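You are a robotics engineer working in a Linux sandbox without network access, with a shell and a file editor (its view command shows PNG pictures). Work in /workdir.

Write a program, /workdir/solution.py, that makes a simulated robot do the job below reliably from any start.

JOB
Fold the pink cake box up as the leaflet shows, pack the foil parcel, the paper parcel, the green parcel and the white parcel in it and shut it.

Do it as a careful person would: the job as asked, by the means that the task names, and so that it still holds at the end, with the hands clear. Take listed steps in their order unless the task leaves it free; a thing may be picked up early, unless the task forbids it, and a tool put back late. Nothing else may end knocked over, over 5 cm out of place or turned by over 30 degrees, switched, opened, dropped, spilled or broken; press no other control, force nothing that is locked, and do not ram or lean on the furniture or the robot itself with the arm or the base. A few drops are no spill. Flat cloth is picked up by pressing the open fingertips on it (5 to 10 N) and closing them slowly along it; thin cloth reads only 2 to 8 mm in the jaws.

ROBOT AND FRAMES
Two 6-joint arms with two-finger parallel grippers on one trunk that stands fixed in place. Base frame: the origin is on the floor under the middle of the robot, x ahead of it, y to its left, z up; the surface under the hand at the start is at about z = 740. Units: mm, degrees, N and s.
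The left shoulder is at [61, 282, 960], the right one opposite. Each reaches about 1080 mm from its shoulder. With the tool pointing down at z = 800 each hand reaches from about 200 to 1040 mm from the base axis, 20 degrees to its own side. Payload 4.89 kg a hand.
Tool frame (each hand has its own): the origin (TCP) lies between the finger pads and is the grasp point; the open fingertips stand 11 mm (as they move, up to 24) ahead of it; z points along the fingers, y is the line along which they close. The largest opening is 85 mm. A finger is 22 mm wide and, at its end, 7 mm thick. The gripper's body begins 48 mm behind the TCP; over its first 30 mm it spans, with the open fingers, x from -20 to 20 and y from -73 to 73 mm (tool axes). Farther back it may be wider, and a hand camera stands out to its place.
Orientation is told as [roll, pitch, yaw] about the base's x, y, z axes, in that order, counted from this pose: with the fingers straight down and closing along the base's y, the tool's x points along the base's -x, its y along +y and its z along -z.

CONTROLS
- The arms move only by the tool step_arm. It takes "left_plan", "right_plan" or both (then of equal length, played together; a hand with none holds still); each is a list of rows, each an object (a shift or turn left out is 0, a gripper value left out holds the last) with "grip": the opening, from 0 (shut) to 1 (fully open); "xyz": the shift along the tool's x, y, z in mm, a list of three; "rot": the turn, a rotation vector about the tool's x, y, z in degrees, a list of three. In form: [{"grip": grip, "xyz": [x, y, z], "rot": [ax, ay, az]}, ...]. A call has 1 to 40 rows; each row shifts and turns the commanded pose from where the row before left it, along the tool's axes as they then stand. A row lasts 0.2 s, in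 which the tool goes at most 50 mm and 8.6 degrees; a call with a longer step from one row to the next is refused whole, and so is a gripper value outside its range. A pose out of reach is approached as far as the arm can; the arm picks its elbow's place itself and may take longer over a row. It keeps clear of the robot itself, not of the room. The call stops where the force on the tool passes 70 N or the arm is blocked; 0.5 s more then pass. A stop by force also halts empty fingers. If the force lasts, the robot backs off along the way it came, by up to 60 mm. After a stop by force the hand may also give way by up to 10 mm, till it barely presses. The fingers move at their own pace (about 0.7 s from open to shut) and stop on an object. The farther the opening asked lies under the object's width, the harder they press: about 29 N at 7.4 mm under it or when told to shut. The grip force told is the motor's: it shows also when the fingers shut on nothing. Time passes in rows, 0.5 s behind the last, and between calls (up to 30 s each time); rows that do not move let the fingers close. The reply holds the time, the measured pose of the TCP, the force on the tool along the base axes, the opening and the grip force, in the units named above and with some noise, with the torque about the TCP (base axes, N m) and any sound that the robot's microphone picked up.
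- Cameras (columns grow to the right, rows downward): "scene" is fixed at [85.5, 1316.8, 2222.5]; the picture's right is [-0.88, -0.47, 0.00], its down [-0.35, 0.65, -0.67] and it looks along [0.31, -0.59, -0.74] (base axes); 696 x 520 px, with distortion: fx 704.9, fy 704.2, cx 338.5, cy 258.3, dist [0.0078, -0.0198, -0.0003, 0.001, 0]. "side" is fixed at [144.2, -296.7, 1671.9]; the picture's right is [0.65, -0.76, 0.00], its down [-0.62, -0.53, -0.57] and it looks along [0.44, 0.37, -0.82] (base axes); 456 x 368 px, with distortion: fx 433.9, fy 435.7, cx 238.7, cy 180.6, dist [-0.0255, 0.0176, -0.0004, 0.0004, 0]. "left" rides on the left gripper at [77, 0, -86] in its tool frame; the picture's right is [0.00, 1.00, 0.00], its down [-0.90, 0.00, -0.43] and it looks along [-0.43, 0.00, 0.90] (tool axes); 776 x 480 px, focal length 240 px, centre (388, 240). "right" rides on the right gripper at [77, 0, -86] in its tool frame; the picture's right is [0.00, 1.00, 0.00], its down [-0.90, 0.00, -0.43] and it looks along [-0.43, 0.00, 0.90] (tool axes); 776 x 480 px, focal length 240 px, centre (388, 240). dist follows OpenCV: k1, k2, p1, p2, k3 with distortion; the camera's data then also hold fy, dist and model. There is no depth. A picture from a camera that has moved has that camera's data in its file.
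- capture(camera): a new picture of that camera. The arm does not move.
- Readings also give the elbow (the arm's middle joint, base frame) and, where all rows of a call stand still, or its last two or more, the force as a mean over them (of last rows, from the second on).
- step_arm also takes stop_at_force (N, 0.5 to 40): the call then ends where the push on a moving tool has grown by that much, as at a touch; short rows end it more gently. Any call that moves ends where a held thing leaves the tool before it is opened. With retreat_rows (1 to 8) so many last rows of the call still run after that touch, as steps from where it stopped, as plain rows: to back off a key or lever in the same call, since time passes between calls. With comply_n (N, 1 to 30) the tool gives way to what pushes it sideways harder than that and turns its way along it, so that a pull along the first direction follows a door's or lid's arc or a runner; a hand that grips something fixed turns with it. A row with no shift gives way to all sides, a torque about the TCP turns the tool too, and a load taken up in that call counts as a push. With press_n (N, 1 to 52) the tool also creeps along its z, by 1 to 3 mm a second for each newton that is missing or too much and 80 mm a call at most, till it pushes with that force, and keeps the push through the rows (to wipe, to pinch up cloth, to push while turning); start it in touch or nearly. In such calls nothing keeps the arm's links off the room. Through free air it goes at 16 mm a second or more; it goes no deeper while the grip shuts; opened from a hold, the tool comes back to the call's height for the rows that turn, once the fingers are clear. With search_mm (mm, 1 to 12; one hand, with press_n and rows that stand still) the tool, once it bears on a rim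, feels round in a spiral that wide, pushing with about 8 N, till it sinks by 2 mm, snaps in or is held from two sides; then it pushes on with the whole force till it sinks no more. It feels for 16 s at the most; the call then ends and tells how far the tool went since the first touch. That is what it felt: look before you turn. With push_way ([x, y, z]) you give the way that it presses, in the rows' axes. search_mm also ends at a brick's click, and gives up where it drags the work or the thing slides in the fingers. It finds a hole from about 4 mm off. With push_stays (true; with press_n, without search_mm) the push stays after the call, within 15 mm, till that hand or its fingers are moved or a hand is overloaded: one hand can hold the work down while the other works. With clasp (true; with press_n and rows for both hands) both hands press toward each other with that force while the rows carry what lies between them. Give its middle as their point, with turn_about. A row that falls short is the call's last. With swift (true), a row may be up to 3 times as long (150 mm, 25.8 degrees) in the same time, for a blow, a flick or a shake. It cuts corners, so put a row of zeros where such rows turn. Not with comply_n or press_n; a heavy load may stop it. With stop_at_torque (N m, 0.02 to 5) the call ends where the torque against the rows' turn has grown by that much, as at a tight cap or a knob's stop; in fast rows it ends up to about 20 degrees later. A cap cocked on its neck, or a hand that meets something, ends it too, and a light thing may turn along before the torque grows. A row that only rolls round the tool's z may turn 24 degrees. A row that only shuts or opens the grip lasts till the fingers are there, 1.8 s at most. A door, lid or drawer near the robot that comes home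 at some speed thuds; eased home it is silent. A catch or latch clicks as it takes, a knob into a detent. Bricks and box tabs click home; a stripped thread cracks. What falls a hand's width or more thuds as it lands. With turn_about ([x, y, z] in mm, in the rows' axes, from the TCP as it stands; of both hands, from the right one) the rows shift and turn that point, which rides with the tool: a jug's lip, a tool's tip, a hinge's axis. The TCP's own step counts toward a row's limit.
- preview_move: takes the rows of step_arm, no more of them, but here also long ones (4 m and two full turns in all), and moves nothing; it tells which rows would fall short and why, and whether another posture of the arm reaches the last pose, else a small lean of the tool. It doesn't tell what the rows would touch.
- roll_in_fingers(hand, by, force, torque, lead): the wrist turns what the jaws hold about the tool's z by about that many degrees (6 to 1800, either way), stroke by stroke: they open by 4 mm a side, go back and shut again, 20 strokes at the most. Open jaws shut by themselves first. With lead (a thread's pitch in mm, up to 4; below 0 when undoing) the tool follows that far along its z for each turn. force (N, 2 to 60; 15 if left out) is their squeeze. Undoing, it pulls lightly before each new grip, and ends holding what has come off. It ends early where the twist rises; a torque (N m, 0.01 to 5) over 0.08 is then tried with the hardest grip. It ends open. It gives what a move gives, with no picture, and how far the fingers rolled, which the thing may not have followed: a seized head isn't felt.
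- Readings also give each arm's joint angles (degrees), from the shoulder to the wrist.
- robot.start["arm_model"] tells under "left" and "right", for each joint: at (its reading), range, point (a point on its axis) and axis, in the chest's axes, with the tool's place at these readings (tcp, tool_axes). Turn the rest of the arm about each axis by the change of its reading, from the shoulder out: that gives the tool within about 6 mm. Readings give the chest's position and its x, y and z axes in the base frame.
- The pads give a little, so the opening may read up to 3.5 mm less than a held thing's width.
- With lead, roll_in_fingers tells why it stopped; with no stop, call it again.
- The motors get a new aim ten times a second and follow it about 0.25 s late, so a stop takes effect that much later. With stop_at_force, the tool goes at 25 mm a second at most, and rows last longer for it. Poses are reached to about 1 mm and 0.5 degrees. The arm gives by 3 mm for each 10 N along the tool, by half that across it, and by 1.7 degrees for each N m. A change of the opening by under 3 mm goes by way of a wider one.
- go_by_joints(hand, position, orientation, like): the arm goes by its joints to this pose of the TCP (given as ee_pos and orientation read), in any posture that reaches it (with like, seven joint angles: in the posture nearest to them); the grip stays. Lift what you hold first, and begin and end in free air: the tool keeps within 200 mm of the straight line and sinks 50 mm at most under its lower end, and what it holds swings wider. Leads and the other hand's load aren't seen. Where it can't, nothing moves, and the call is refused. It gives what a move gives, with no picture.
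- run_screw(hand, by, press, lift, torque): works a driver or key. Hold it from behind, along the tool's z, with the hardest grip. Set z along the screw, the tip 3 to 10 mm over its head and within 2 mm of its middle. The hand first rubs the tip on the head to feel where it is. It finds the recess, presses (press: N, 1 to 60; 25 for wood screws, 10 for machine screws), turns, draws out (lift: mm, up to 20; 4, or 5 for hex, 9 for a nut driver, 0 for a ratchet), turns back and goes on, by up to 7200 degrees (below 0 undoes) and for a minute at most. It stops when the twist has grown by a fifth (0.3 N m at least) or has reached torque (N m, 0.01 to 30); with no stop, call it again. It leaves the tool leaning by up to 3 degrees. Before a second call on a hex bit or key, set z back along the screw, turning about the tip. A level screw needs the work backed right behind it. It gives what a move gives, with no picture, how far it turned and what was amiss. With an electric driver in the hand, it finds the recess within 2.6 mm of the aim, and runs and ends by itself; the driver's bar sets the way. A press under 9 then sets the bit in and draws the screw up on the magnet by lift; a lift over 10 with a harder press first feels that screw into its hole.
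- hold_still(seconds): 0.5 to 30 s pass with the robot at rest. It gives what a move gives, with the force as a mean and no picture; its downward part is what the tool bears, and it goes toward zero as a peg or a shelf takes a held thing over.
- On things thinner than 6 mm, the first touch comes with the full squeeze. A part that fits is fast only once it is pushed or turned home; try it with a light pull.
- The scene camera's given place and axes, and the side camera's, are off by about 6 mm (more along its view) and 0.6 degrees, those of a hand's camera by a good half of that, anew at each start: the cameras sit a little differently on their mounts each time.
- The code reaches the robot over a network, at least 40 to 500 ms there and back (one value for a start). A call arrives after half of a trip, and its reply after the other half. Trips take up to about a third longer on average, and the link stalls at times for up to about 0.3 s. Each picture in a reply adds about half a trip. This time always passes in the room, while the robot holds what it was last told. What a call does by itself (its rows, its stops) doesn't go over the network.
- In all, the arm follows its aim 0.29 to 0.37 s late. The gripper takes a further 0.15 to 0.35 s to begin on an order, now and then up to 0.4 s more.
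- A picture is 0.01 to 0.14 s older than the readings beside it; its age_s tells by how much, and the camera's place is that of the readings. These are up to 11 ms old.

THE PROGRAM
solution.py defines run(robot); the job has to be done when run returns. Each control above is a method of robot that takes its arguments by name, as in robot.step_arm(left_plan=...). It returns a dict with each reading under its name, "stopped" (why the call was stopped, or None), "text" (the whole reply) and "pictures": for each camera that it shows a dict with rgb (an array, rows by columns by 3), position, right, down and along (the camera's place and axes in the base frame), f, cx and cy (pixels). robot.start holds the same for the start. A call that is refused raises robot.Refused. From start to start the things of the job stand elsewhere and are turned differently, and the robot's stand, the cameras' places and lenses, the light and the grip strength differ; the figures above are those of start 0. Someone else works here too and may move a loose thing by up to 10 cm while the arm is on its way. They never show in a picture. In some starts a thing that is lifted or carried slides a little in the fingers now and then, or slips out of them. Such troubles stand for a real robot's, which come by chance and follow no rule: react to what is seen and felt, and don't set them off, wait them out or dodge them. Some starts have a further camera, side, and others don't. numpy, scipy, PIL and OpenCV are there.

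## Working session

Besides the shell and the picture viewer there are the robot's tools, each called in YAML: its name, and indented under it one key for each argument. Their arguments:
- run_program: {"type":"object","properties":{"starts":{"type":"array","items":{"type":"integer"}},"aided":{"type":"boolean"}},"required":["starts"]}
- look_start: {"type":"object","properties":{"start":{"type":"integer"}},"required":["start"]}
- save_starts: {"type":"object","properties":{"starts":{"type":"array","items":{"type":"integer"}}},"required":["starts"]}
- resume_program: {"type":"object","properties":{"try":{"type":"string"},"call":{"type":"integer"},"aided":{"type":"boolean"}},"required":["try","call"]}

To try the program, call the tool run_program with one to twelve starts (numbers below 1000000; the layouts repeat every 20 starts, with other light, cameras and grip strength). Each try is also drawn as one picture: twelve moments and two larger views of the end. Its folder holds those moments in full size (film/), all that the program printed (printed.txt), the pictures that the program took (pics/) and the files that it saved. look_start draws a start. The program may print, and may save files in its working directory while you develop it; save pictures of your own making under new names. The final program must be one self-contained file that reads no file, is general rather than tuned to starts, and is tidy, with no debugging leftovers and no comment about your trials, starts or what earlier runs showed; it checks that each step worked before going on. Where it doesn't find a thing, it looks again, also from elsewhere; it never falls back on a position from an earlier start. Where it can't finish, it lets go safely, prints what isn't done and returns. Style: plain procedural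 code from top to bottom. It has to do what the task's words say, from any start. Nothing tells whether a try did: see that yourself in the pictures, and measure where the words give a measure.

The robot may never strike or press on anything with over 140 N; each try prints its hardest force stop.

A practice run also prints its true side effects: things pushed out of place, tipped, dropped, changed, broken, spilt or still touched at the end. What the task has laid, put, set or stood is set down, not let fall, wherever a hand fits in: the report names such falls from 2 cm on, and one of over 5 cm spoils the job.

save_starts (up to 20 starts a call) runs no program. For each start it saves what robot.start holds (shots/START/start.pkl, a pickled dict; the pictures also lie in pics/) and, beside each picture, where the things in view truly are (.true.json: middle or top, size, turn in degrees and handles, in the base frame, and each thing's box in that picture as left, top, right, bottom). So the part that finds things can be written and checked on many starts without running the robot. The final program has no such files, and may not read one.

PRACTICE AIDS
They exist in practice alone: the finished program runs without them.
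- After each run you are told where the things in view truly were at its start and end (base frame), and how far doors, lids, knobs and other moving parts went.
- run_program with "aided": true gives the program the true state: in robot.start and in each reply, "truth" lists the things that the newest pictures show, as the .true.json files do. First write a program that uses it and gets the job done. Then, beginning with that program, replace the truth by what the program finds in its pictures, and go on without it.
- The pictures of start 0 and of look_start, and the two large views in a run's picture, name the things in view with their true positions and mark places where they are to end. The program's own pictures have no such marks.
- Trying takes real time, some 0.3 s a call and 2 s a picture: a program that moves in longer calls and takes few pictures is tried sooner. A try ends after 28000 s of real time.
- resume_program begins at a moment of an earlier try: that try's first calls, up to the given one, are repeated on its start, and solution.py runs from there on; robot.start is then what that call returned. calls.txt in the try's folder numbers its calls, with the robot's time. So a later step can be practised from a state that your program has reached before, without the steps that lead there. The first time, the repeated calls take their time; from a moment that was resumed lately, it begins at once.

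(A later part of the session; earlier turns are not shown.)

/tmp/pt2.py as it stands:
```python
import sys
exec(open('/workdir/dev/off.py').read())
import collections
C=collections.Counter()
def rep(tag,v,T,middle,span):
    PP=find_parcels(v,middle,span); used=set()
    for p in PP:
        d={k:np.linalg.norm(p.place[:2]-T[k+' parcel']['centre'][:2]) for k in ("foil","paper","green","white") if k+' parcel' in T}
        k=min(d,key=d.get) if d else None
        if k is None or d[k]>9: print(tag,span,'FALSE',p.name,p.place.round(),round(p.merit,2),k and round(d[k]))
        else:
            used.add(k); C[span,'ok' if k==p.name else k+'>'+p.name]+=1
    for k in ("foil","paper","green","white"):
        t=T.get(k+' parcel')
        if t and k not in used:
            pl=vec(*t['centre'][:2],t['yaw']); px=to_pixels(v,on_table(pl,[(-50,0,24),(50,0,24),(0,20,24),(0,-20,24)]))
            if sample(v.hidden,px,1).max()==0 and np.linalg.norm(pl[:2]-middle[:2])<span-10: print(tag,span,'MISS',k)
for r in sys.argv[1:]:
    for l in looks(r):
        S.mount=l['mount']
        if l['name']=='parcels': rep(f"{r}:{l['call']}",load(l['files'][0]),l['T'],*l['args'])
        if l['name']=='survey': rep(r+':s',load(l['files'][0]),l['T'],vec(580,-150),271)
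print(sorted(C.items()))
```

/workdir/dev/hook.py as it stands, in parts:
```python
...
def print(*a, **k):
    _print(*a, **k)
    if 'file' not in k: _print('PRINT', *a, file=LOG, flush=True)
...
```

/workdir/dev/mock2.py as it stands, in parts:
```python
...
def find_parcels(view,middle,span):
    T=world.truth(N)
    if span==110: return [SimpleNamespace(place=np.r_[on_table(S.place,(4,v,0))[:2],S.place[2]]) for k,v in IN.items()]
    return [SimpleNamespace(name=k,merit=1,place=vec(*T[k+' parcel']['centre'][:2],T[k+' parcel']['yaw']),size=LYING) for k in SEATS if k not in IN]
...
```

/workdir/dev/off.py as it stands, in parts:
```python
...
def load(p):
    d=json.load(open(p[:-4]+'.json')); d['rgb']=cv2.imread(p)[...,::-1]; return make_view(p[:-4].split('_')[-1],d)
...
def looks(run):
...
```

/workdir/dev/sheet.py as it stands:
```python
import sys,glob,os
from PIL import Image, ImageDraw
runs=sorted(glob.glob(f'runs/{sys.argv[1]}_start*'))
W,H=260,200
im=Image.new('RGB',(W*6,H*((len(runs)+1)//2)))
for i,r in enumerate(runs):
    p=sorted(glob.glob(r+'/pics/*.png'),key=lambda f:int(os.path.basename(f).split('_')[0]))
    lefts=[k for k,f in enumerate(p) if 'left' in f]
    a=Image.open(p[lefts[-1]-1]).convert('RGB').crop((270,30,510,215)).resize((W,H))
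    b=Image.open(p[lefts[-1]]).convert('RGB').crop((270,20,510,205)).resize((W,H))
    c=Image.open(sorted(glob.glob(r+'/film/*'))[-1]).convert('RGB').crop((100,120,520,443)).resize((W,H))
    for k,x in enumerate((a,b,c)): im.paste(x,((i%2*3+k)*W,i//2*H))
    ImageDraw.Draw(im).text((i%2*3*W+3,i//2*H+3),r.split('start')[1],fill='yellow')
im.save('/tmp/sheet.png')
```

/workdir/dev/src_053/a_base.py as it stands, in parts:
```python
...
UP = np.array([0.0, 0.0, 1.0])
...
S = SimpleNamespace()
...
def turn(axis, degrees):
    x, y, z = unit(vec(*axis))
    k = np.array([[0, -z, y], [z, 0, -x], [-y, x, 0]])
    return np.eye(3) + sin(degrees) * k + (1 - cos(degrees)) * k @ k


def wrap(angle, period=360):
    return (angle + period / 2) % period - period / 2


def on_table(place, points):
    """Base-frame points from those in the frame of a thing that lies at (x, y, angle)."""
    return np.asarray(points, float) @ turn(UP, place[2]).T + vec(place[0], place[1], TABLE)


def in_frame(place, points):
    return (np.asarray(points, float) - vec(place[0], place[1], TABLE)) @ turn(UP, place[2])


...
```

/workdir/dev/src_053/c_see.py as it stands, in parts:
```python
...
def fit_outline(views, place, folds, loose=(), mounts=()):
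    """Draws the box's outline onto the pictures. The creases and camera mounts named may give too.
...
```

View /tmp/a.png

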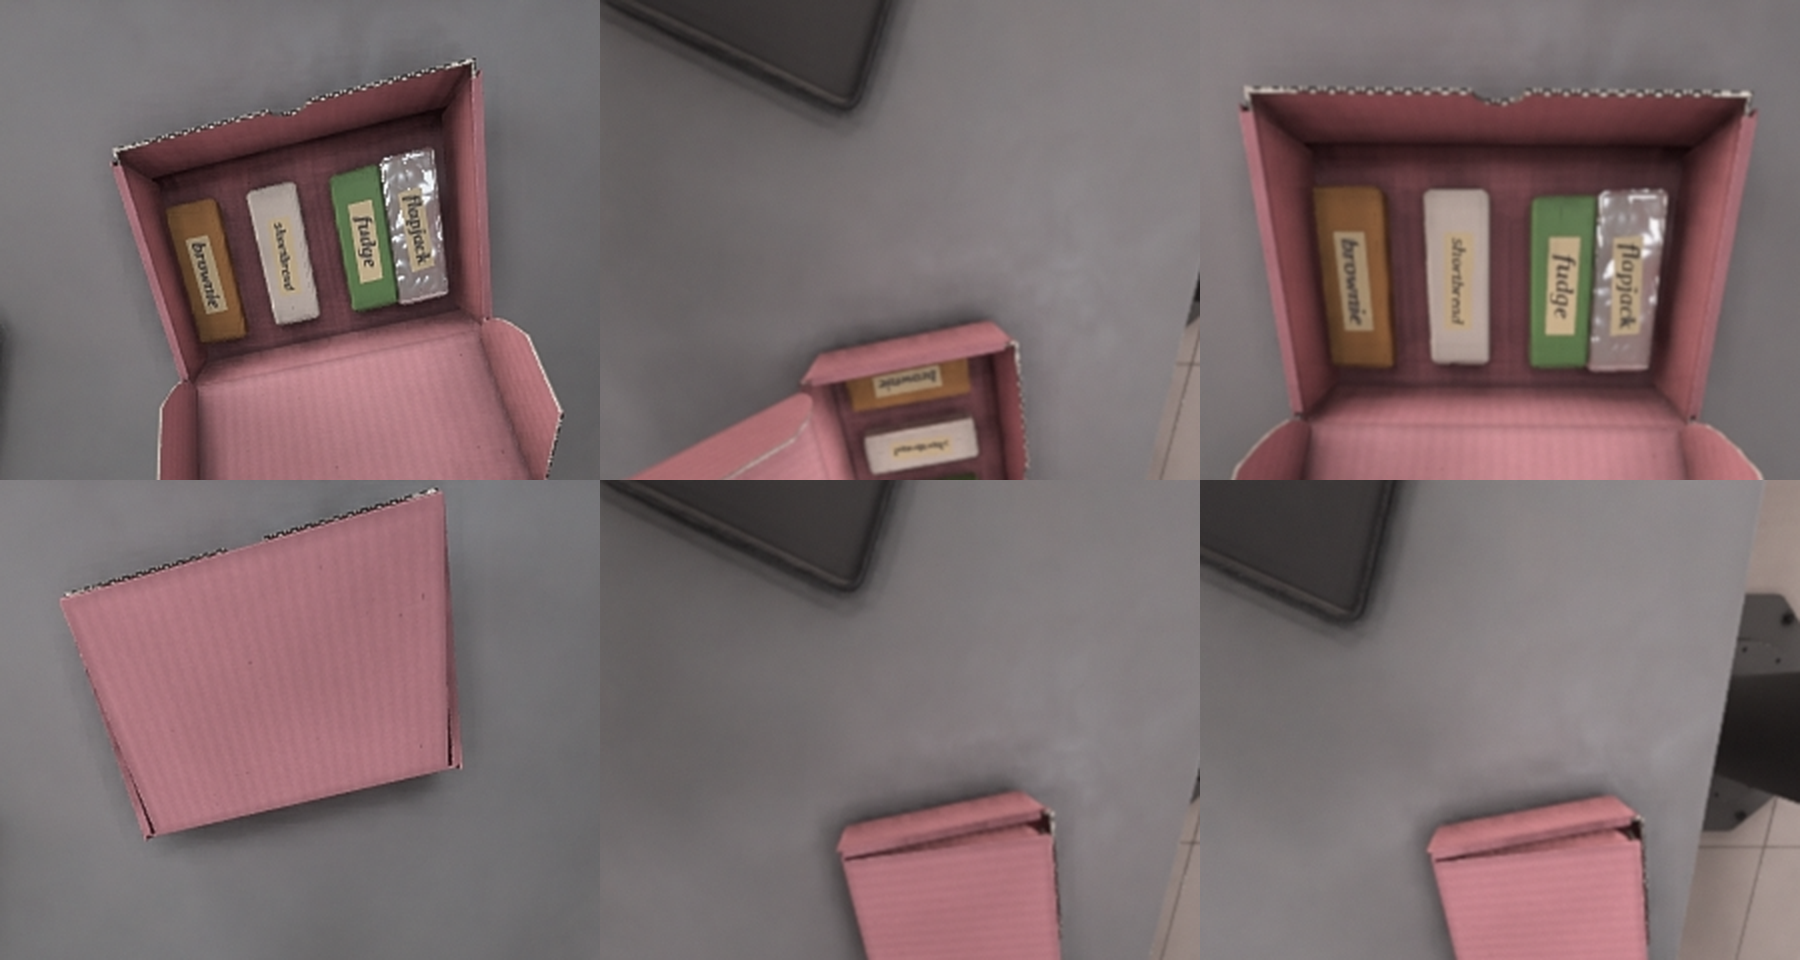

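```bash
cd /workdir; cat dev/hook.py | head -90; tail -32 runs/050_start23/log.txt | cut -c1-260
```

```text
# ======================= development hooks (not part of the final program)
import json, pickle, base64, zlib, time, traceback
np.set_printoptions(precision=1, suppress=True, linewidth=200)
LOG = open('log.txt', 'w')
def log(*a): print(*a, file=LOG, flush=True)
D = SimpleNamespace(n=FROM, T={}, shown={}, k=0, pics=[], t0=time.time(), skipping=RESUME is not None, tag='')
NAMES = {'tuck flap': 'flap', 'left lid wing': 'left wing', 'right lid wing': 'right wing'}
def short(n): return ''.join(w[0] for w in n.split()).upper() if n not in ('lid', 'flap') else n.upper()
def jot(r):
    if 'truth' in r:
        D.now = {NAMES.get(n, n): t for t in r['truth'] for n in [t['name'].replace('pink cake box ', '')]}
        D.T.update(D.now)
PIV = {'front wall': (-66, 0), 'back wall': (66, 0), 'left outer wall': (0, 105.8), 'right outer wall': (0, -105.8)}
def true_place(T):
    P = [(PIV[n], T[n]['pivot'][:2]) for n in PIV if n in T and 'pivot' in T[n]]
    if len(P) < 2:
        b = T.get('pink cake box'); return b and vec(*b['centre'][:2], wrap(b['yaw'] + 90))
    A, B = (np.array([complex(*p[i]) for p in P]) for i in (0, 1))
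    z = np.sum((B - B.mean()) * np.conj(A - A.mean())); z /= abs(z); c = B.mean() - z * A.mean()
    return vec(c.real, c.imag, np.degrees(np.angle(z)))
def changes():
    out = []
    for n, t in sorted(D.T.items()):
        if 'now' in t and abs(t['now'] - D.shown.get(n, 0)) >= (1.5 if 'top' in n else 3): D.shown[n] = t['now']; out.append(f"{short(n)}={t['now']:.0f}")
        if 'parcel' in n and np.linalg.norm(vec(*t['centre']) - D.shown.get(n, vec(*t['centre']))) > 4 or 'parcel' in n and n not in D.shown:
            D.shown[n] = vec(*t['centre']); out.append(f"{n[0]}{in_frame(S.place, t['centre']).round().astype(int)}{wrap(t['yaw'] - S.place[2], 180):.0f}")
    b = D.T.get('pink cake box')
    if b:
        p = vec(*b['centre'], wrap(b['yaw'] + 90))
        if np.abs(p - D.shown.get('box', 0)).max() >= 2: D.shown['box'] = p; out.append(f"box{p.round().astype(int)}")
    return ' '.join(out)
class Spy:
    def __init__(s, robot): s.r = robot; s.Refused = robot.Refused; s.start = robot.start
    def step_arm(s, **kw):
        r = s.r.step_arm(**kw); D.n += 1; jot(r); S.reply = r; h = 'left' if 'left_plan' in kw else 'right'; both = 'left_plan' in kw and 'right_plan' in kw
        extra = [l for l in r["text"].split("\n") if not l.startswith(("time", "left_", "right_", "chest", "stops so far")) and "joints allow" not in l]
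        extra = ['TOUCH' if 'as much as was asked' in e else 'SLIP' if 'held thing left' in e else e[:170] for e in extra]
        c = changes(); tip = tip_of(h); w = opening_of(h)
        if c or extra or tip[2] < 200 and not both:
            log(D.n, f"{h[0]}{tip.round().astype(int)} F{(vec(*r[h + '_wrist_force']) @ turn(UP, S.place[2])).round().astype(int)}" + (f" w{w}" if 1 < w < 84 else '') + (f" g{r[h + '_grasp_force']:.0f}" if 1 < w < 13 else ''), *extra, c)
        return r
    def hold_still(s, **kw):
        r = s.r.hold_still(**kw); D.n += 1; jot(r); return r
    def capture(s, **kw):
        r = s.r.capture(**kw); D.n += 1; jot(r); D.pics.append((D.n, kw['camera'], getattr(D, 'now', {}))); return r
def watched(name):
    inner = globals()[name]
    def outer(*a):
        if D.skipping: return
        first = len(D.pics); before = (S.place.copy(), dict(S.folds)); t = time.process_time()
        try:
            return inner(*a)
        finally:
            T = {k: v for _, _, now in D.pics[first:] for k, v in now.items()}; tp = true_place(T)
            txt = ''
            if tp is not None:
                txt = f"err{S.place - tp} " + ' '.join(f"{short(n)}={S.folds[n]:.0f}/{T[n]['now']:.0f}" for n in S.folds if n in T and 'now' in T[n] and (abs(S.folds[n] - T[n]['now']) > 4 or (a and n in a[0])))
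            log(D.n, f"== {name} {S.place} {txt} share{getattr(D, 'share', 0):.2f} cpu{time.process_time() - t:.1f}", changes())
            with open('looks.pkl', 'ab') as f: pickle.dump(dict(name=name, args=a, pics=[p[:2] for p in D.pics[first:]], T=T, place=tp, before=before, mount=S.mount, after=(S.place.copy(), dict(S.folds))), f)
            if USE_TRUTH and tp is not None and name == 'look':
                S.place = tp; S.folds.update({n: D.T[n]['now'] for n in S.folds if n in D.T and 'now' in D.T[n] and (n in T or a and n in a[0])})
    globals()[name] = outer
watched('survey'); watched('look')
_fit = fit_outline
def fit_outline(*a, **k):
    r = _fit(*a, **k); D.share = r[3]; return r
_find = find_parcels
def find_parcels(view, middle, span):
    P = _find(view, middle, span); T = D.pics[-1][2]
    log(D.n, '   parcels', *[f"{k}:" + (f"{p.place[:2] - T[k + ' parcel']['centre'][:2]}{wrap(p.place[2] - T[k + ' parcel']['yaw'], 180):.0f}" if k + ' parcel' in T else f"at{p.place}") + f" c{p.merit:.2f}" + ' EDGE' * int(p.size[1] < 30) for p in P for k in [p.name]])
    with open('looks.pkl', 'ab') as f: pickle.dump(dict(name='parcels', args=(middle, span), pics=[D.pics[-1][:2]], T=T, mount=S.mount), f)
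    return P
_insist = insist
def insist(what, is_done, act, check):
    D.k += 1
    if D.skipping and D.k < RESUME[0]: return
    D.skipping = False
    if STOP is not None and D.k >= STOP: raise SystemExit
    state = {k: v for k, v in vars(S).items() if k not in ('robot', 'views')}; state['reply'] = {k: v for k, v in S.reply.items() if k not in ('pictures', 'truth', 'arm_model')}
    with open('states.pkl', 'ab') as f: pickle.dump((D.k, D.n, what, state, D.T), f)
    off = [f"{np.linalg.norm(measured(h)[0] - S.aim[h][0]):.0f}mm{np.degrees(Rotation.from_matrix(measured(h)[1].T @ S.aim[h][1]).magnitude()):.1f}" for h in ('left', 'right')]
    log(f"#{D.k} call {D.n} t{time.time() - D.t0:.0f} s{S.reply['time']:.0f} {what}", *off)
    def acting(): log('  act'); act()
    _insist(what, is_done, acting, check)
_print = print
def print(*a, **k):
    _print(*a, **k)
    if 'file' not in k: _print('PRINT', *a, file=LOG, flush=True)
  act
442 r[ -30 -101   54] F[1 0 0] w42.6 
443 r[ -28 -101   52] F[1 0 0] w6.7 g37 
444 l[179  -1 152] F[ 0  0 -1] 
445 l[ 36   0 138] F[1 0 2] LID=33
446 l[ 22   0 126] F[0 0 1] LID=44
447 l[-11   0 160] F[1 0 0] w80.7 LID=38
448 l[-20   0 136] F[-1  0  0] w68.0 FLAP=79
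449 r[ -29 -101   53] F[0 0 0] w28.6 
450 r[ -63 -102   81] F[0 0 0] w28.6 
451 r[ -60 -231  111] F[0 0 0] w28.6 BW=91
452 r[ 111 -171   71] F[0 0 0] 
453 r[100 -21  44] F[0 0 1] 
454 r[76 -2 39] F[0 0 0] 
455 l[-28   0 119] F[-1  1  1] w64.2 FLAP=90 LID=48
456 l[-31   0 107] F[0 0 2] w59.6 FLAP=98 LID=56
457 l[-29   0 100] F[-2  2  1] w50.0 FLAP=107 f[ 8 76 12]2 g[ 8 39 12]1 LID=60 w[  9 -18  12]-0 box[469 153 741  10]
458 l[-31   0  91] F[-1  0  1] w47.4 SLIP FLAP=111 LID=66
459 l[-31   0  91] F[-1 -1  2] w47.4 
460 l[-34   0  80] F[-2  1  1] w49.7 FLAP=107 LID=73 p[  9 -70  12]-1
461 l[-37   0  76] F[-1 -1  1] w54.3 FLAP=98 LID=76
462 l[-40   0  74] F[0 0 2] w60.5 LID=80
463 l[-44   0  73] F[0 1 1] w68.5 FLAP=94 LID=84
464 l[-49   1  74] F[0 0 2] w78.8 
465 l[-48  -1  58] F[ 2 -1  4] w81.1 FLAP=89 f[-4 75 12]1 g[-5 39 12]1 LID=91 p[ -5 -71  12]-1 w[ -5 -19  12]-0 box[456 150 741  10]
467 l[-48   0  80] F[0 1 0] w78.7 
468 r[ 108 -171   71] F[0 0 0] 
469 l[-43  -1 159] F[0 0 0] w78.7 
470 r[ 129 -217  134] F[-1  0  1] 
475 == look [456.  148.1   9.6] err[ 0.9 -2.7 -0. ] LID=90/91 LWT=90/84 RWT=90/86 RW=94/89 share0.99 cpu2.0 
PRINT The box is folded, packed and shut.
end t1567 BW=91 FLAP=89 FW=85 LBE=90 LFE=90 LIW=95 LOW=90 LWT=84 LW=89 LID=91 RBE=90 RFE=90 RIW=94 ROW=90 RWT=86 RW=89
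```

```bash
cd /workdir; sed -n '/pack the paper/,/shut the lid/p' runs/050_start23/log.txt | grep -v "   parcels" | cut -c1-170; echo; grep -h -B0 "== look" runs/050_start*/log.txt | wc -l; for r in runs/050_start* runs/045_start*; do sed -n '/pack the foil/,/shut the lid/p' $r/log.txt | grep "== look" | sed -E 's/.*err\[([^]]*)\].*/\1/' | awk '{printf "(%s %s %s) ", $1,$2,$3}'; echo; done
```

```text
#20 call 340 t1235 s1111 pack the paper parcel 1mm0.3 2mm0.1
  act
343 r[ 151 -260  120] F[-1  0  1] 
345 r[ 151 -261   48] F[-1  1  1] w51.4 p[ 177 -257   14]-21
346 r[ 152 -262   26] F[0 0 0] w51.4 TOUCH p[ 181 -257   14]-21
PRINT While trying to pack the paper parcel: the fingers came down on something
347 r[ 151 -262  106] F[-1  0  0] w51.4 
352 == look [466.6 150.3  10.2] err[ 0.7 -2.1  0.3] LID=-32/-32 LWT=90/84 RW=94/88 share0.97 cpu1.1 
  act
357 r[ 182 -252  120] F[0 0 0] 
359 r[ 182 -254   47] F[1 0 0] w51.2 
360 r[ 182 -255   11] F[0 0 1] w51.2 
361 r[ 181 -255    9] F[-1  1  0] w36.1 
363 r[ 181 -255   46] F[ 0  0 -1] w36.1 p[ 182 -256   52]-21
364 r[  2 -34  40] F[1 0 0] w36.1 p[  2 -34  46]-0
365 r[  5 -34   7] F[ 0 -1  1] w36.1 TOUCH p[  5 -35  12]-0
366 r[  5 -34   7] F[1 0 0] w39.9 
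367 r[  5 -34 118] F[0 0 0] w39.9 
368 r[  4 -36 199] F[-1  0  0] w39.9 
373 == look [466.8 150.4  10.2] err[ 0.9 -2.   0.3] LID=-32/-32 LWT=90/84 RW=94/88 share0.98 cpu1.2 
#21 call 375 t1300 s1190 make room in the box 1mm0.3 1mm0.2
  act
376 r[ 4  0 34] F[ 0  0 -1] 
377 r[5 0 5] F[ 0  0 -1] 
378 r[5 2 5] F[ 0 -1  1] w81.9 f[ 4 76 12]2 p[  5 -70  12]-1
379 r[  4   2 139] F[0 1 0] w73.1 
385 == look [466.6 150.3  10.3] err[ 0.8 -2.1  0.4] LID=-33/-32 LWT=90/84 RW=94/88 share0.97 cpu1.0 
#22 call 387 t1324 s1222 pack the green parcel 1mm0.3 2mm0.1
  act
390 r[ 133 -322  118] F[ 0 -1  0] 
392 r[ 133 -323   47] F[-2  0 -1] w50.9 
393 r[ 133 -322   12] F[0 0 0] w50.9 
394 r[ 133 -322    9] F[ 0  1 -1] w34.0 
396 r[ 133 -323   45] F[ 0  0 -1] w34.0 g[ 133 -323   50]-20
397 r[ 2  9 39] F[ 0 -1 -1] w34.0 g[ 2  9 44]-0
398 r[5 8 7] F[0 0 1] w34.0 TOUCH g[ 5  8 12]-0
399 r[5 8 8] F[0 0 0] w40.6 
400 r[  4   7 120] F[-1  0  0] w40.6 
401 r[  5   7 199] F[0 1 0] w40.6 
406 == look [466.4 150.3  10.2] err[ 0.5 -2.2  0.3] LID=-32/-32 LWT=90/84 RW=94/88 share0.96 cpu1.0 
#23 call 408 t1366 s1270 make room in the box 2mm0.3 2mm0.2
  act
409 r[  6 -27  37] F[1 0 0] 
410 r[  5 -25   7] F[0 0 0] 
411 r[ 5 10  7] F[0 0 0] g[ 4 39 12]1
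412 r[  5   5 139] F[1 0 0] 
418 == look [466.9 150.6  10.2] err[ 1.  -1.9  0.3] LID=-33/-32 LWT=90/84 RW=94/88 share0.97 cpu1.2 
#24 call 420 t1390 s1300 pack the white parcel 1mm0.3 2mm0.3
  act
423 r[ 115 -381  121] F[1 1 0] 
425 r[ 117 -382   48] F[0 0 0] w51.3 
426 r[ 116 -382   11] F[ 0  0 -1] w51.3 
427 r[ 116 -382    9] F[-1  0  1] w34.1 
429 r[ 116 -382   46] F[ 1  0 -1] w34.1 w[ 114 -382   51]-22
430 r[  2 -19  39] F[-1  0  0] w34.1 w[  1 -19  45]-0
431 r[  6 -18   7] F[0 0 0] w34.1 TOUCH RWT=87 w[  4 -19  12]-0
432 r[  6 -18   7] F[1 0 0] w40.1 
433 r[  5 -18 119] F[0 0 0] w40.1 
434 r[  5 -19 197] F[1 1 0] w40.1 
439 == look [466.4 150.6  10.1] err[ 0.5 -1.8  0.2] LID=-32/-32 LWT=90/84 RW=94/88 share0.96 cpu1.1 
#25 call 441 t1432 s1349 shut the lid 0mm0.3 2mm0.2

559
(-1.5 1.3 -0.2) (-1. 1.1 -0.1) (-0.8 1. -0.) (-0.2 1.6 -0.2) (-1.2 0.7 -0.) (-0.6 0.7 0.) 
(1.1 -1.9 0.3) (0.7 -2.1 0.3) (0.9 -2. 0.3) (0.8 -2.1 0.4) (0.5 -2.2 0.3) (1. -1.9 0.3) (0.5 -1.8 0.2) 
(-0.3 -0.4 0.5) (-0.1 -0.4 0.4) (-0.2 -0.4 0.4) (-0.2 -0.5 0.5) (-0.6 -0.5 0.4) (-0.2 -0.6 0.5) 
(1.3 -2.1 0.1) (1.1 -2.2 0.2) (1. -2.2 0.2) (1.2 -2.1 0.1) (1. -2.3 0.1) (1. -2.1 0.1) (1.3 -2.3 0.1) 
(0.1 -1.5 0.4) (-0.4 -1.6 0.4) (-0.7 -1.8 0.4) (-0.3 -1.8 0.4) (-0.6 -1.6 0.4) (-0.3 -1.7 0.5) 
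(-0.8 -2.3 0.4) (0.4 -2.3 0.5) (-0.3 -2.3 0.4) (-0.1 -2.4 0.4) (-0.1 -2.3 0.4) (0. -2.3 0.4) 
(1.4 -2.7 0.7) (1.6 -2.4 0.6) (1.9 -2.5 0.6) (1.7 -2.4 0.6) (1.9 -2.5 0.6) (2.1 -2.2 0.6) (1.8 -2.5 0.6) 
(-1.9 -2. 0.4) (-1.8 -1.7 0.3) (-2. -1.7 0.3) (-2. -1.6 0.3) (-1.9 -2.2 0.4) (-1.5 -2.1 0.3) 
(-0.2 -2.3 0.3) (0.4 -2.4 0.3) (0.1 -2.1 0.3) (0.2 -2.1 0.3) (0.2 -2.3 0.3) (0.1 -2.2 0.3) (0.6 -2.3 0.3) 
(0.3 -2.2 -0.) (0.3 -2.3 -0.) (0.3 -2.5 0.) (0.4 -2.4 -0.) (0.2 -2.6 0.) (-0.2 -2.4 -0.) 
(0.3 -2.5 0.2) (0.4 -2.4 0.1) (-0.1 -2.8 0.3) (-0. -2.5 0.2) (0. -2.4 0.2) (-0.4 -2.6 0.2) 
(-0.6 -1. -0.) (-1. -1.1 -0.1) (-0.9 -1.2 -0.) (-0.7 -1. -0.1) (-0.8 -1.1 0.) (-1. -0.7 -0.) 
(-0.1 -2.6 0.2) (-3.5 -4.3 0.5) (-3. -4.1 0.5) (-4.1 -4.1 0.3) (-3.3 -3.8 0.4) (-3.4 -3.9 0.4) (-3.2 -3.9 0.4) 
(-0.1 -2.7 0.8) (-0.3 -2.8 0.8) (-0.2 -2.7 0.8) (0.4 -2.7 0.8) (-0.1 -2.6 0.7) (0.6 -2.6 0.8) (0.2 -2.6 0.8) 
(-0.1 -2.7 0.) (0.1 -2.4 -0.) (0.2 -2.5 -0.) (0.2 -2.5 -0.) (0.2 -2.6 -0.) (-0.1 -2.5 0.) 
(-0.3 -1.4 0.5) (-0.1 -1.2 0.4) (-0.2 -1.2 0.5) (-0.1 -1.3 0.5) (-0.2 -1.4 0.5) (-0. -1.2 0.4) (-0.1 -1.2 0.5) 
(-1.2 4.5 -0.2) (-0.2 2.9 0.3) (-1.8 2.7 -0.1) (-0.2 3.9 -0.2) (-1. 3.4 0.2) (0.3 3.5 0.3) 
(-0.9 -3.2 0.4) (-1.1 -3.1 0.4) (-1.6 -3.1 0.3) (-1. -3.1 0.4) (-0.9 -3.2 0.4) (-1.2 -3.2 0.3) 
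(-0.2 -0.8 0.4) (-0.3 -0.7 0.4) (-0. -0.5 0.3) (-0.2 -0.8 0.4) 
(-0.4 -1.6 0.2) (-0.8 -1.5 0.1) (-0.5 -1.3 0.1) (-0.8 -1.7 0.2) (-0.9 -1.7 0.1) (-0.4 -1.5 0.1) 
(-0.5 -1.6 0.3) (-0.5 -1.6 0.3) (-0.6 -1.7 0.4) (-0.7 -1.7 0.4) (-1. -1.7 0.4) (-0.8 -1.8 0.4) 
(0.7 -0.8 0.) (0.4 -1. 0.1) (0.9 -0.7 -0.) (0.6 -0.8 0.) (0.7 -0.9 0.) (0.8 -0.8 0.1) 
(-0.4 -1.3 -0.) (-0.1 -1.7 0.) (-0.5 -1.4 -0.1) (-0.2 -1.7 0.1) (-0. -1.4 -0.1) (0.3 -1.3 -0.) 
(-1.5 -2. 0.7) (-1.3 -2.2 0.7) (-1. -2.1 0.7) (-1.1 -1.9 0.7) (-1.1 -1.9 0.7) (-1.1 -2. 0.7) (-1. -2. 0.7) 
```

```bash
cd /workdir; cat dev/off.py | head -40; cat /tmp/pt3.py 2>/dev/null | head -40; cat runs/050_start23/pics/$(ls runs/050_start23/pics | grep json | tail -1) | head -c 600
```

```text
import sys,glob,json,time; sys.path.insert(0,'/workdir/dev')
for f in sorted(glob.glob('/workdir/src/*.py')): exec(compile(open(f).read(),f,'exec'))
np.set_printoptions(precision=2,suppress=True,linewidth=170)
from sheet import sheet
S.mount={'left':np.zeros(6),'right':np.zeros(6)}
def load(p):
    d=json.load(open(p[:-4]+'.json')); d['rgb']=cv2.imread(p)[...,::-1]; return make_view(p[:-4].split('_')[-1],d)
def views(run): return [load(p) for p in sorted(glob.glob(f'/workdir/runs/{run}/pics/*.png')) if '/000' not in p and ('left' in p or 'right' in p)]
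def overlay(v,place,folds,k=1):
    im=cv2.resize((v.rgb[...,::-1]-8).clip(0,255).astype(np.uint8),None,fx=k,fy=k,interpolation=cv2.INTER_CUBIC)
    for o in folded(folds).values(): cv2.polylines(im,[np.round(((to_pixels(v,on_table(place,o))+.5)*k-.5)*8).astype(np.int32)],True,(0,255,0),1,cv2.LINE_AA,3)
    return im
PIV={'front wall':(-66,0),'back wall':(66,0),'left outer wall':(0,105.8),'right outer wall':(0,-105.8),'left wall top':(0,169.7),'right wall top':(0,-169.7),'tuck flap':(259.6,0),'lid':(130,0),'left inner wall':(0,174.6),'right inner wall':(0,-174.6)}
def true_flat(T):
    P=[(PIV[n],T[n]['pivot'][:2]) for n in PIV if n in T]; A,B=(np.array([complex(*p[i]) for p in P]) for i in(0,1))
    z=np.sum((B-B.mean())*np.conj(A-A.mean())); z/=abs(z); c=B.mean()-z*A.mean(); return vec(c.real,c.imag,np.degrees(np.angle(z)))
import pickle
def looks(run):
    f=open(f'/workdir/runs/{run}/looks.pkl','rb'); L=[]
    while True:
        try: L.append(pickle.load(f))
        except EOFError: break
    caps=sorted({n for l in L for n,c in l['pics']}); files=[p for p in sorted(glob.glob(f'/workdir/runs/{run}/pics/*.png'),key=lambda p:int(p.split('/')[-1].split('_')[0])) if '/000' not in p]
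    m=dict(zip(caps,files))
    for l in L: l['files']=[m[n] for n,c in l['pics']]; l['call']=l['pics'][-1][0] if l['pics'] else -1
    return L
def tfolds(l):
    f=dict(l['after'][1]); f.update({n:l['T'][n]['now'] for n in f if n in l['T'] and 'now' in l['T'][n]}); return f
S.cream=np.log([205,195,162])
import sys
exec(open('/tmp/pt2.py').read().split('for r in sys.argv')[0])
from multiprocessing import Pool
def one(r):
    C.clear(); S.cream=np.log([205,195,162])
    if r.startswith('shots'):
        S.mount={'left':np.zeros(6),'right':np.zeros(6)}
        v=load(r+'/pics/000_right.png'); T={t['name']:t for t in json.load(open(r+'/pics/000_right.true.json'))['things']}
        rep(r,v,T,to_plane(v, vec(388, 165)[None], TABLE)[0],272)
    else:
      for l in looks(r):
        S.mount=l['mount']
        if l['name']=='parcels': rep(f"{r}:{l['call']}",load(l['files'][0]),l['T'],*l['args'])
    sys.stdout.flush(); return collections.Counter(C)
with Pool() as p: print(sorted(sum(p.map(one,sys.argv[1:]),collections.Counter()).items()))
{"position": [495.5, -32.9, 1109.5], "right": [-1.0, 0.0012, -0.0051], "down": [-0.0012, 0.9021, 0.4314], "along": [0.0052, 0.4314, -0.9021], "f": 240.5, "cx": 388.0, "cy": 240.0, "age_s": 0.023}
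```

```bash
cd /workdir; mv dev/sheet.py dev/ends.py; sed -i '/^from sheet import sheet/d' dev/off.py; cat > /tmp/vb.py <<'E'
import sys
exec(open('/workdir/dev/off.py').read())
from multiprocessing import Pool
def one(r):
    out=[]; last=None
    for l in looks(r):
        S.mount=l['mount']
        if l['name']=='look': last=l
        if l['name']=='parcels' and l['args'][1]==110 and last and last['place'] is not None:
            v=load(l['files'][0]); place,folds=last['after']; tp=last['place']
            p2,_,_,sh=fit_outline([v],place,folds,['front wall','back wall','lid'])
            S.place=place; S.cream=np.log([205,195,162])
            P=find_parcels(v,place,110)
            T=[t for k,t in l['T'].items() if 'parcel' in k]
            e=[]
            for p in P:
                t=min(T,key=lambda t:np.linalg.norm(p.place[:2]-t['centre'][:2]),default=None)
                if t and np.linalg.norm(p.place[:2]-t['centre'][:2])<12: e.append(((p.place[:2]-t['centre'][:2])@turn(UP,tp[2])[:2,:2])[1])
            out.append([in_frame(tp,(*place[:2],0))[1],in_frame(tp,(*p2[:2],0))[1],np.mean(e) if e else np.nan,place[2]-tp[2],p2[2]-tp[2],sh])
    return r,np.array(out)
with Pool() as p: R=p.map(one,sys.argv[1:])
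M=[]
for r,o in R:
    if len(o): print(r,np.nanmean(o,0),'sd',np.nanstd(o,0)[:3]); M.append(np.nanmean(o,0))
M=np.array(M); print('mean',M.mean(0),'sd',M.std(0)); print('rel',(M[:,1]-M[:,2]).mean(),(M[:,1]-M[:,2]).std())
E
nproc; time python3 /tmp/vb.py $(cd runs; ls -d 044_* 045_* 050_*)
```

```text
2
044_start10 [-1.86 -2.08 -0.11  0.27  0.01  0.95] sd [0.13 0.12 0.41]
044_start21 [-2.69 -1.86  0.24  0.62  0.41  0.93] sd [0.09 0.16 0.62]
044_start23 [-1.97 -1.5   0.82  0.09 -0.09  0.98] sd [0. 0. 0.]
044_start24 [-2.96 -2.63  0.45  0.66  0.33  0.86] sd [0.43 0.49 0.59]
044_start25 [-2.83 -1.15  0.9   0.22  0.16  0.93] sd [0.08 0.18 0.47]
044_start26 [-1.76  0.31  1.34  0.53  0.39  0.92] sd [0.16 0.17 0.28]
044_start27 [-1.9  -0.8   1.04  0.57  0.34  0.93] sd [0.1  0.11 0.64]
044_start31 [-1.08 -0.63  1.69  0.54  0.37  0.95] sd [0.15 0.2  0.38]
044_start33 [-1.77  0.11  1.68  0.29  0.19  0.94] sd [0.09 0.2  0.37]
044_start35 [-1.36  0.14  1.47  0.25  0.06  0.95] sd [0.12 0.15 0.46]
044_start36 [-2.48 -1.28  1.04  0.39  0.23  0.93] sd [0.13 0.11 0.65]
044_start39 [-1.5  -0.6   1.29  0.4   0.18  0.94] sd [0.11 0.18 0.32]
045_start23 [-2.   -1.58  1.34  0.39  0.17  0.91] sd [0.19 0.37 0.2 ]
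045_start24 [-2.65 -2.17  0.08  0.77  0.57  0.96] sd [0.05 0.14 0.57]
045_start25 [-2.49 -0.95  0.77 -0.01 -0.09  0.93] sd [0.07 0.21 0.35]
045_start33 [-1.23  0.47  1.4   0.46  0.35  0.92] sd [0.08 0.07 0.6 ]
045_start40 [3.55 4.04 1.68 0.06 0.26 0.82] sd [0.6  0.5  0.75]
045_start42 [-2.87 -1.68  0.26  0.36  0.11  0.89] sd [0.07 0.19 0.4 ]
045_start48 [-0.64  0.78   nan  0.38  0.13  0.67] sd [0.13 0.12  nan]
045_start49 [-1.4   0.24  1.66  0.13  0.01  0.93] sd [0.12 0.2  0.47]
045_start52 [-1.54 -0.75  0.01  0.36  0.2   0.9 ] sd [0.06 0.11 0.5 ]
045_start54 [-0.95 -0.03  1.43  0.04 -0.14  0.94] sd [0.06 0.06 0.39]
045_start57 [-1.42 -0.14  1.77 -0.01 -0.15  0.95] sd [0.16 0.1  0.8 ]
045_start58 [-1.77 -1.59 -0.02  0.68  0.56  0.92] sd [0.1  0.22 0.58]
050_start1037 [ 1.24  1.78  0.16 -0.08  0.01  0.6 ] sd [0.31 1.1  0.84]
050_start23 [-2.11 -1.99 -1.58  0.3   0.35  0.74] sd [0.13 0.24 3.04]
050_start48 [-0.4   1.   -0.34  0.44  0.53  0.7 ] sd [0.08 2.24 3.18]
050_start61 [-2.36 -2.3  -1.73  0.13  0.1   0.98] sd [0.07 0.09 0.97]
050_start66 [-1.56 -1.31 -0.26  0.42  0.33  0.64] sd [0.08 0.66 1.52]
050_start67 [-2.25 -2.48  0.03  0.44  0.27  0.8 ] sd [0.07 0.86 0.57]
050_start70 [-2.76 -2.84 -1.24  0.61  0.29  0.87] sd [0.12 0.71 2.48]
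050_start71 [-1.46 -1.18 -1.53  0.31  0.24  0.76] sd [0.24 0.3  0.92]
050_start73 [-2.24 -2.11 -0.64  0.3   0.21  0.54] sd [0.12 0.32 1.59]
050_start75 [-2.4  -2.43 -1.91 -0.   -0.28  0.98] sd [0.12 0.91 3.03]
050_start76 [-2.49 -2.49  0.43  0.21  0.11  0.63] sd [0.11 0.21 0.49]
050_start79 [-0.83 -0.69  1.48 -0.03 -0.2   0.75] sd [0.18 0.38 0.54]
mean [-1.64 -0.9    nan  0.32  0.18  0.86] sd [1.21 1.41  nan 0.22 0.21 0.12]
rel nan nan/tmp/vb.py:24: RuntimeWarning: Mean of empty slice
  if len(o): print(r,np.nanmean(o,0),'sd',np.nanstd(o,0)[:3]); M.append(np.nanmean(o,0))
numpy/lib/_nanfunctions_impl.py:2015: RuntimeWarning: Degrees of freedom <= 0 for slice.
  var = nanvar(a, axis=axis, dtype=dtype, out=out, ddof=ddof,

real	0m56.237s
user	1m35.886s
sys	0m0.788s
```

```bash
cd /workdir; cat > /tmp/vb2.py <<'E'
import sys
exec(open('/workdir/dev/off.py').read())
M=[]
for r in sys.argv[1:]:
    L=[l for l in looks(r) if l['name']=='look' and l['place'] is not None]
    k=[i for i,l in enumerate(L) if l['args'] and 'flap' in l['args'][0]]
    if not k: continue
    l=L[k[-1]]; tp=l['place']; nxt=L[k[-1]+1:k[-1]+5]
    def wall(p): return in_frame(tp,on_table(p,(-15,-103.3,0)))[1]+103.3
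    def mid(p,tp): return in_frame(tp,(*p[:2],0))[1]
    e=[mid(n['after'][0],n['place']) for n in nxt]
    row=[wall(l['before'][0]),wall(l['after'][0]),np.mean(e) if e else np.nan]; M.append(row); print(r,np.array(row))
M=np.array(M); print(np.nanmean(M,0),np.nanstd(M,0)); d=M[:,2]-(M[:,1]-M[:,0]); print('corrected',np.nanmean(d),np.nanstd(d),np.nanmin(d),np.nanmax(d))
E
python3 /tmp/vb2.py $(cd runs; ls -d 044_* 045_* 050_*) | tail -40
```

```text
044_start10 [ 0.18 -1.82 -1.91]
044_start21 [-0.59 -3.18 -2.67]
044_start23 [-0.7  -2.1  92.38]
044_start24 [-2.95 -3.19 -3.12]
044_start25 [-0.68 -2.98 -2.82]
044_start26 [ 0.47 -1.75 -1.81]
044_start27 [ 0.58 -2.09 -1.96]
044_start31 [-0.88 -1.12 -1.09]
044_start33 [ 0.92 -1.79 -1.76]
044_start35 [ 0.64 -1.51 -1.31]
044_start36 [-0.5  -2.75 -2.51]
044_start39 [-0.26 -1.66 -1.51]
045_start23 [ 0.52 -1.85 -2.1 ]
045_start24 [ 0.52 -2.91 -2.68]
045_start25 [ 1.46 -2.49 -2.49]
045_start33 [ 0.24 -1.46 -1.22]
045_start40 [0.71 4.19 3.57]
045_start42 [-1.01 -2.86 -2.84]
045_start48 [-0.9  -0.89 -0.64]
045_start49 [-0.27 -1.38 -1.38]
045_start52 [ 0.81 -1.64 -1.53]
045_start54 [ 2.55 -0.89 -0.95]
045_start57 [-1.04 -1.3  -1.47]
045_start58 [-0.86 -2.19 -1.8 ]
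050_start1037 [-3.72  1.58  1.42]
050_start23 [ 1.82 -2.21 -2.17]
050_start48 [-0.46 -0.16 -0.38]
050_start61 [-0.62 -2.17 -2.34]
050_start66 [-1.36 -1.81 -1.56]
050_start67 [-1.47 -2.06 -2.24]
050_start70 [ 0.26 -2.88 -2.77]
050_start71 [ 0.23 -1.84 -1.31]
050_start73 [-1.71 -2.15 -2.2 ]
050_start75 [-0.6  -2.31 -2.38]
050_start76 [-0.65 -2.54 -2.52]
050_start79 [-0.05 -0.89 -0.9 ]
[-0.26 -1.7   0.97] [ 1.18  1.34 15.5 ]
corrected 2.409413954897011 15.490535590004473 -3.8678371505772824 93.77880329708121
```

```bash
cd /workdir; cat > /tmp/vb3.py <<'E'
import sys
exec(open('/workdir/dev/off.py').read())
M=[]
for r in sys.argv[1:]:
    L=looks(r); rows=[]; last=None
    for l in L:
        if l['name']=='look': last=l
        if l['name']=='parcels' and l['args'][1]==110 and last['place'] is not None:
            P=last['after'][0]; tp=last['place']; T={**last['T'],**l['T']}
            v=[in_frame(P,T[k+' parcel']['centre'])[1] if k+' parcel' in T else np.nan for k in('foil','green','white','paper')]
            a=[wrap(T[k+' parcel']['yaw']-tp[2],180) if k+' parcel' in T else np.nan for k in('foil','paper')]
            rows.append(v+a+[in_frame(tp,(*P[:2],0))[1]])
    if len(rows)>=6 and abs(rows[-1][2])<30:
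        rows=np.array(rows); M.append(np.r_[rows[-4,[0,3]],rows[-1]])
M=np.array(M); np.set_printoptions(precision=1)
print('after spread f p | end f g w p | ang f p | e'); print(M); print(np.nanmean(M,0)); print(np.nanstd(M,0))
print({k:v.get('size') for k,v in l['T'].items() if 'parcel' in k}, {k:v.get('size') for k,v in last['T'].items() if 'parcel' in k})
E
python3 /tmp/vb3.py $(cd runs; ls -d 044_* 045_* 050_*) | tail -40
```

```text
after spread f p | end f g w p | ang f p | e
[[ 73.5 -75.1  75.6  41.1 -19.7 -75.    1.2  -0.8  -1.8]
 [ 74.9 -73.9  74.8  38.1 -18.3 -74.    1.2  -0.8  -2.8]
 [ 74.7 -74.2  74.8  39.1 -18.4 -74.1   2.1  -0.9  -1.9]
 [ 73.7 -75.1  73.5  38.4 -19.4 -75.3   1.7  -0.3  -1.9]
 [ 73.9 -74.4  74.8  40.1 -18.6 -74.5   1.8  -1.2  -1.1]
 [ 74.7 -75.7  74.9  40.2 -19.4 -75.5   1.4  -0.6  -1.8]
 [ 74.9 -74.   74.9  39.4 -18.6 -73.9   2.2   0.2  -1.5]
 [ 74.3 -74.5  73.9  38.6 -19.4 -74.9   2.2  -0.8  -2.3]
 [ 74.8 -74.1  74.9  39.2 -19.3 -75.    2.2   0.2  -1.5]
 [ 73.3 -73.4  74.4  40.  -17.8 -73.2   2.3  -0.7  -2. ]
 [ 75.  -72.7  74.9  40.2 -17.7 -73.8   1.7  -0.3  -2.6]
 [ 74.3 -71.6  74.3  38.6 -18.5 -74.6   1.2   0.2  -2.4]
 [ 75.1 -71.5  75.1  38.6 -17.6 -71.5   1.2   0.2  -1.2]
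 [ 74.  -73.   74.4  40.3 -17.8 -73.5   1.3  -0.7   3.4]
 [ 74.5 -70.8  74.6  39.5 -17.9 -74.6   0.7  -1.3  -2.9]
 [ 74.1 -72.2  74.3  39.4 -19.  -72.    1.8  -1.2  -1.4]
 [ 74.2 -71.9  74.2  39.1 -17.2 -71.9   1.2  -0.8  -1.6]
 [ 75.5 -72.   75.5  39.1 -17.8 -72.    1.2  -0.8  -0.9]
 [ 73.9 -73.   73.8  38.2 -18.7 -73.    1.1  -0.9  -1.3]
 [ 72.7 -73.4  73.8  39.3 -18.  -73.3   2.2  -0.8  -1.8]
 [ 75.4 -71.5  75.8  40.5 -17.4 -71.1   1.6  -1.4   0.8]
 [ 76.2 -70.3  75.8  38.4 -18.7 -70.7   2.1  -0.9  -1.8]
 [ 73.6 -72.4  73.8  39.3 -17.6 -72.2   1.7  -1.3  -0.5]
 [ 74.6 -69.8  75.6  39.9 -17.6 -69.7   2.1  -0.9  -1.7]
 [ 75.2 -70.7  75.3  39.8 -17.7 -70.6   2.1  -0.9  -2.3]
 [ 74.7 -70.4  74.9  40.2 -17.5 -71.5   2.2  -1.8  -2.8]
 [ 72.8 -71.8  75.2  40.3 -18.1 -71.3   2.2  -1.8  -1.7]
 [ 74.2 -71.9  74.5  39.4 -17.7 -71.6   1.7  -1.3  -2.3]
 [ 76.4 -70.7  76.2  39.3 -19.3 -75.    1.2  -1.8  -2.3]
 [ 74.2 -72.3  73.9  39.6 -17.9 -72.6   1.2  -0.8  -2.5]
 [ 75.2 -70.9  75.6  40.5 -19.9 -71.5   1.1  -0.9  -0.5]]
[ 74.5 -72.6  74.8  39.5 -18.3 -73.    1.7  -0.8  -1.6]
[0.8 1.6 0.7 0.7 0.8 1.6 0.5 0.5 1.2]
{'foil parcel': [92.0, 36.0, 21.0], 'paper parcel': [92.0, 36.0, 21.0], 'green parcel': [88.0, 34.0, 20.0], 'white parcel': [88.0, 34.0, 20.0]} {'foil parcel': [92.0, 36.0, 21.0], 'paper parcel': [92.0, 36.0, 21.0], 'green parcel': [88.0, 34.0, 20.0], 'white parcel': [88.0, 34.0, 20.0]}
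```

```bash
cd /workdir; for r in 045_start25 045_start42 050_start75 050_start73; do echo $r; sed -n '/pack the white/,/shut the lid/p' runs/$r/log.txt | grep -v -E "parcels|look|^#|act" | tail -6 | cut -c1-130; done
```

```text
045_start25
420 r[  45 -322   45] F[-1  0 -1] w34.0 w[  45 -322   51]51
421 r[  2 -19  39] F[-1 -1 -1] w34.0 w[  2 -19  45]0
422 r[  5 -18   5] F[0 0 0] w34.0 TOUCH w[  4 -18  12]0
423 r[  5 -18   6] F[0 0 0] w40.4 
424 r[  6 -20 119] F[0 1 0] w40.4 
425 r[  3 -18 198] F[0 0 0] w40.4 
045_start42
427 r[  46 -269    8] F[0 0 0] w33.9 
428 r[  46 -269   45] F[ 1  0 -1] w33.9 w[  46 -269   51]-70
429 r[  4 -18  37] F[ 0 -1 -1] w33.9 w[  3 -19  43]0
430 r[  4 -18   6] F[-1  0  1] w33.9 TOUCH w[  4 -18  12]0
431 r[  4 -18   7] F[0 0 0] w40.2 
432 r[  4 -18 119] F[-1 -1  0] w40.2 
050_start75
460 r[-110 -209   44] F[ 0 -1  0] w34.0 w[-111 -209   50]-28
461 r[  3 -18  37] F[ 1  0 -1] w34.0 w[  2 -19  42]0
462 r[  5 -19   6] F[0 0 1] w34.0 TOUCH w[  4 -19  12]0
463 r[  5 -19   7] F[-1  0  0] w40.8 p[  1 -75  12]-2
464 r[  4 -19 120] F[0 0 0] w40.8 
465 r[  4 -19 199] F[0 0 0] w40.8 
050_start73
461 r[  97 -353   46] F[0 0 0] w33.9 w[  97 -353   51]67
462 r[  1 -18  39] F[ 1 -1 -2] w33.9 w[  1 -18  44]0
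463 r[  4 -18   6] F[ 0 -1  1] w33.9 TOUCH w[  4 -18  12]0
464 r[  4 -18   7] F[0 0 0] w40.3 
465 r[  4 -18 118] F[ 0  1 -1] w40.3 
466 r[  3 -19 198] F[0 0 1] w40.3 
```

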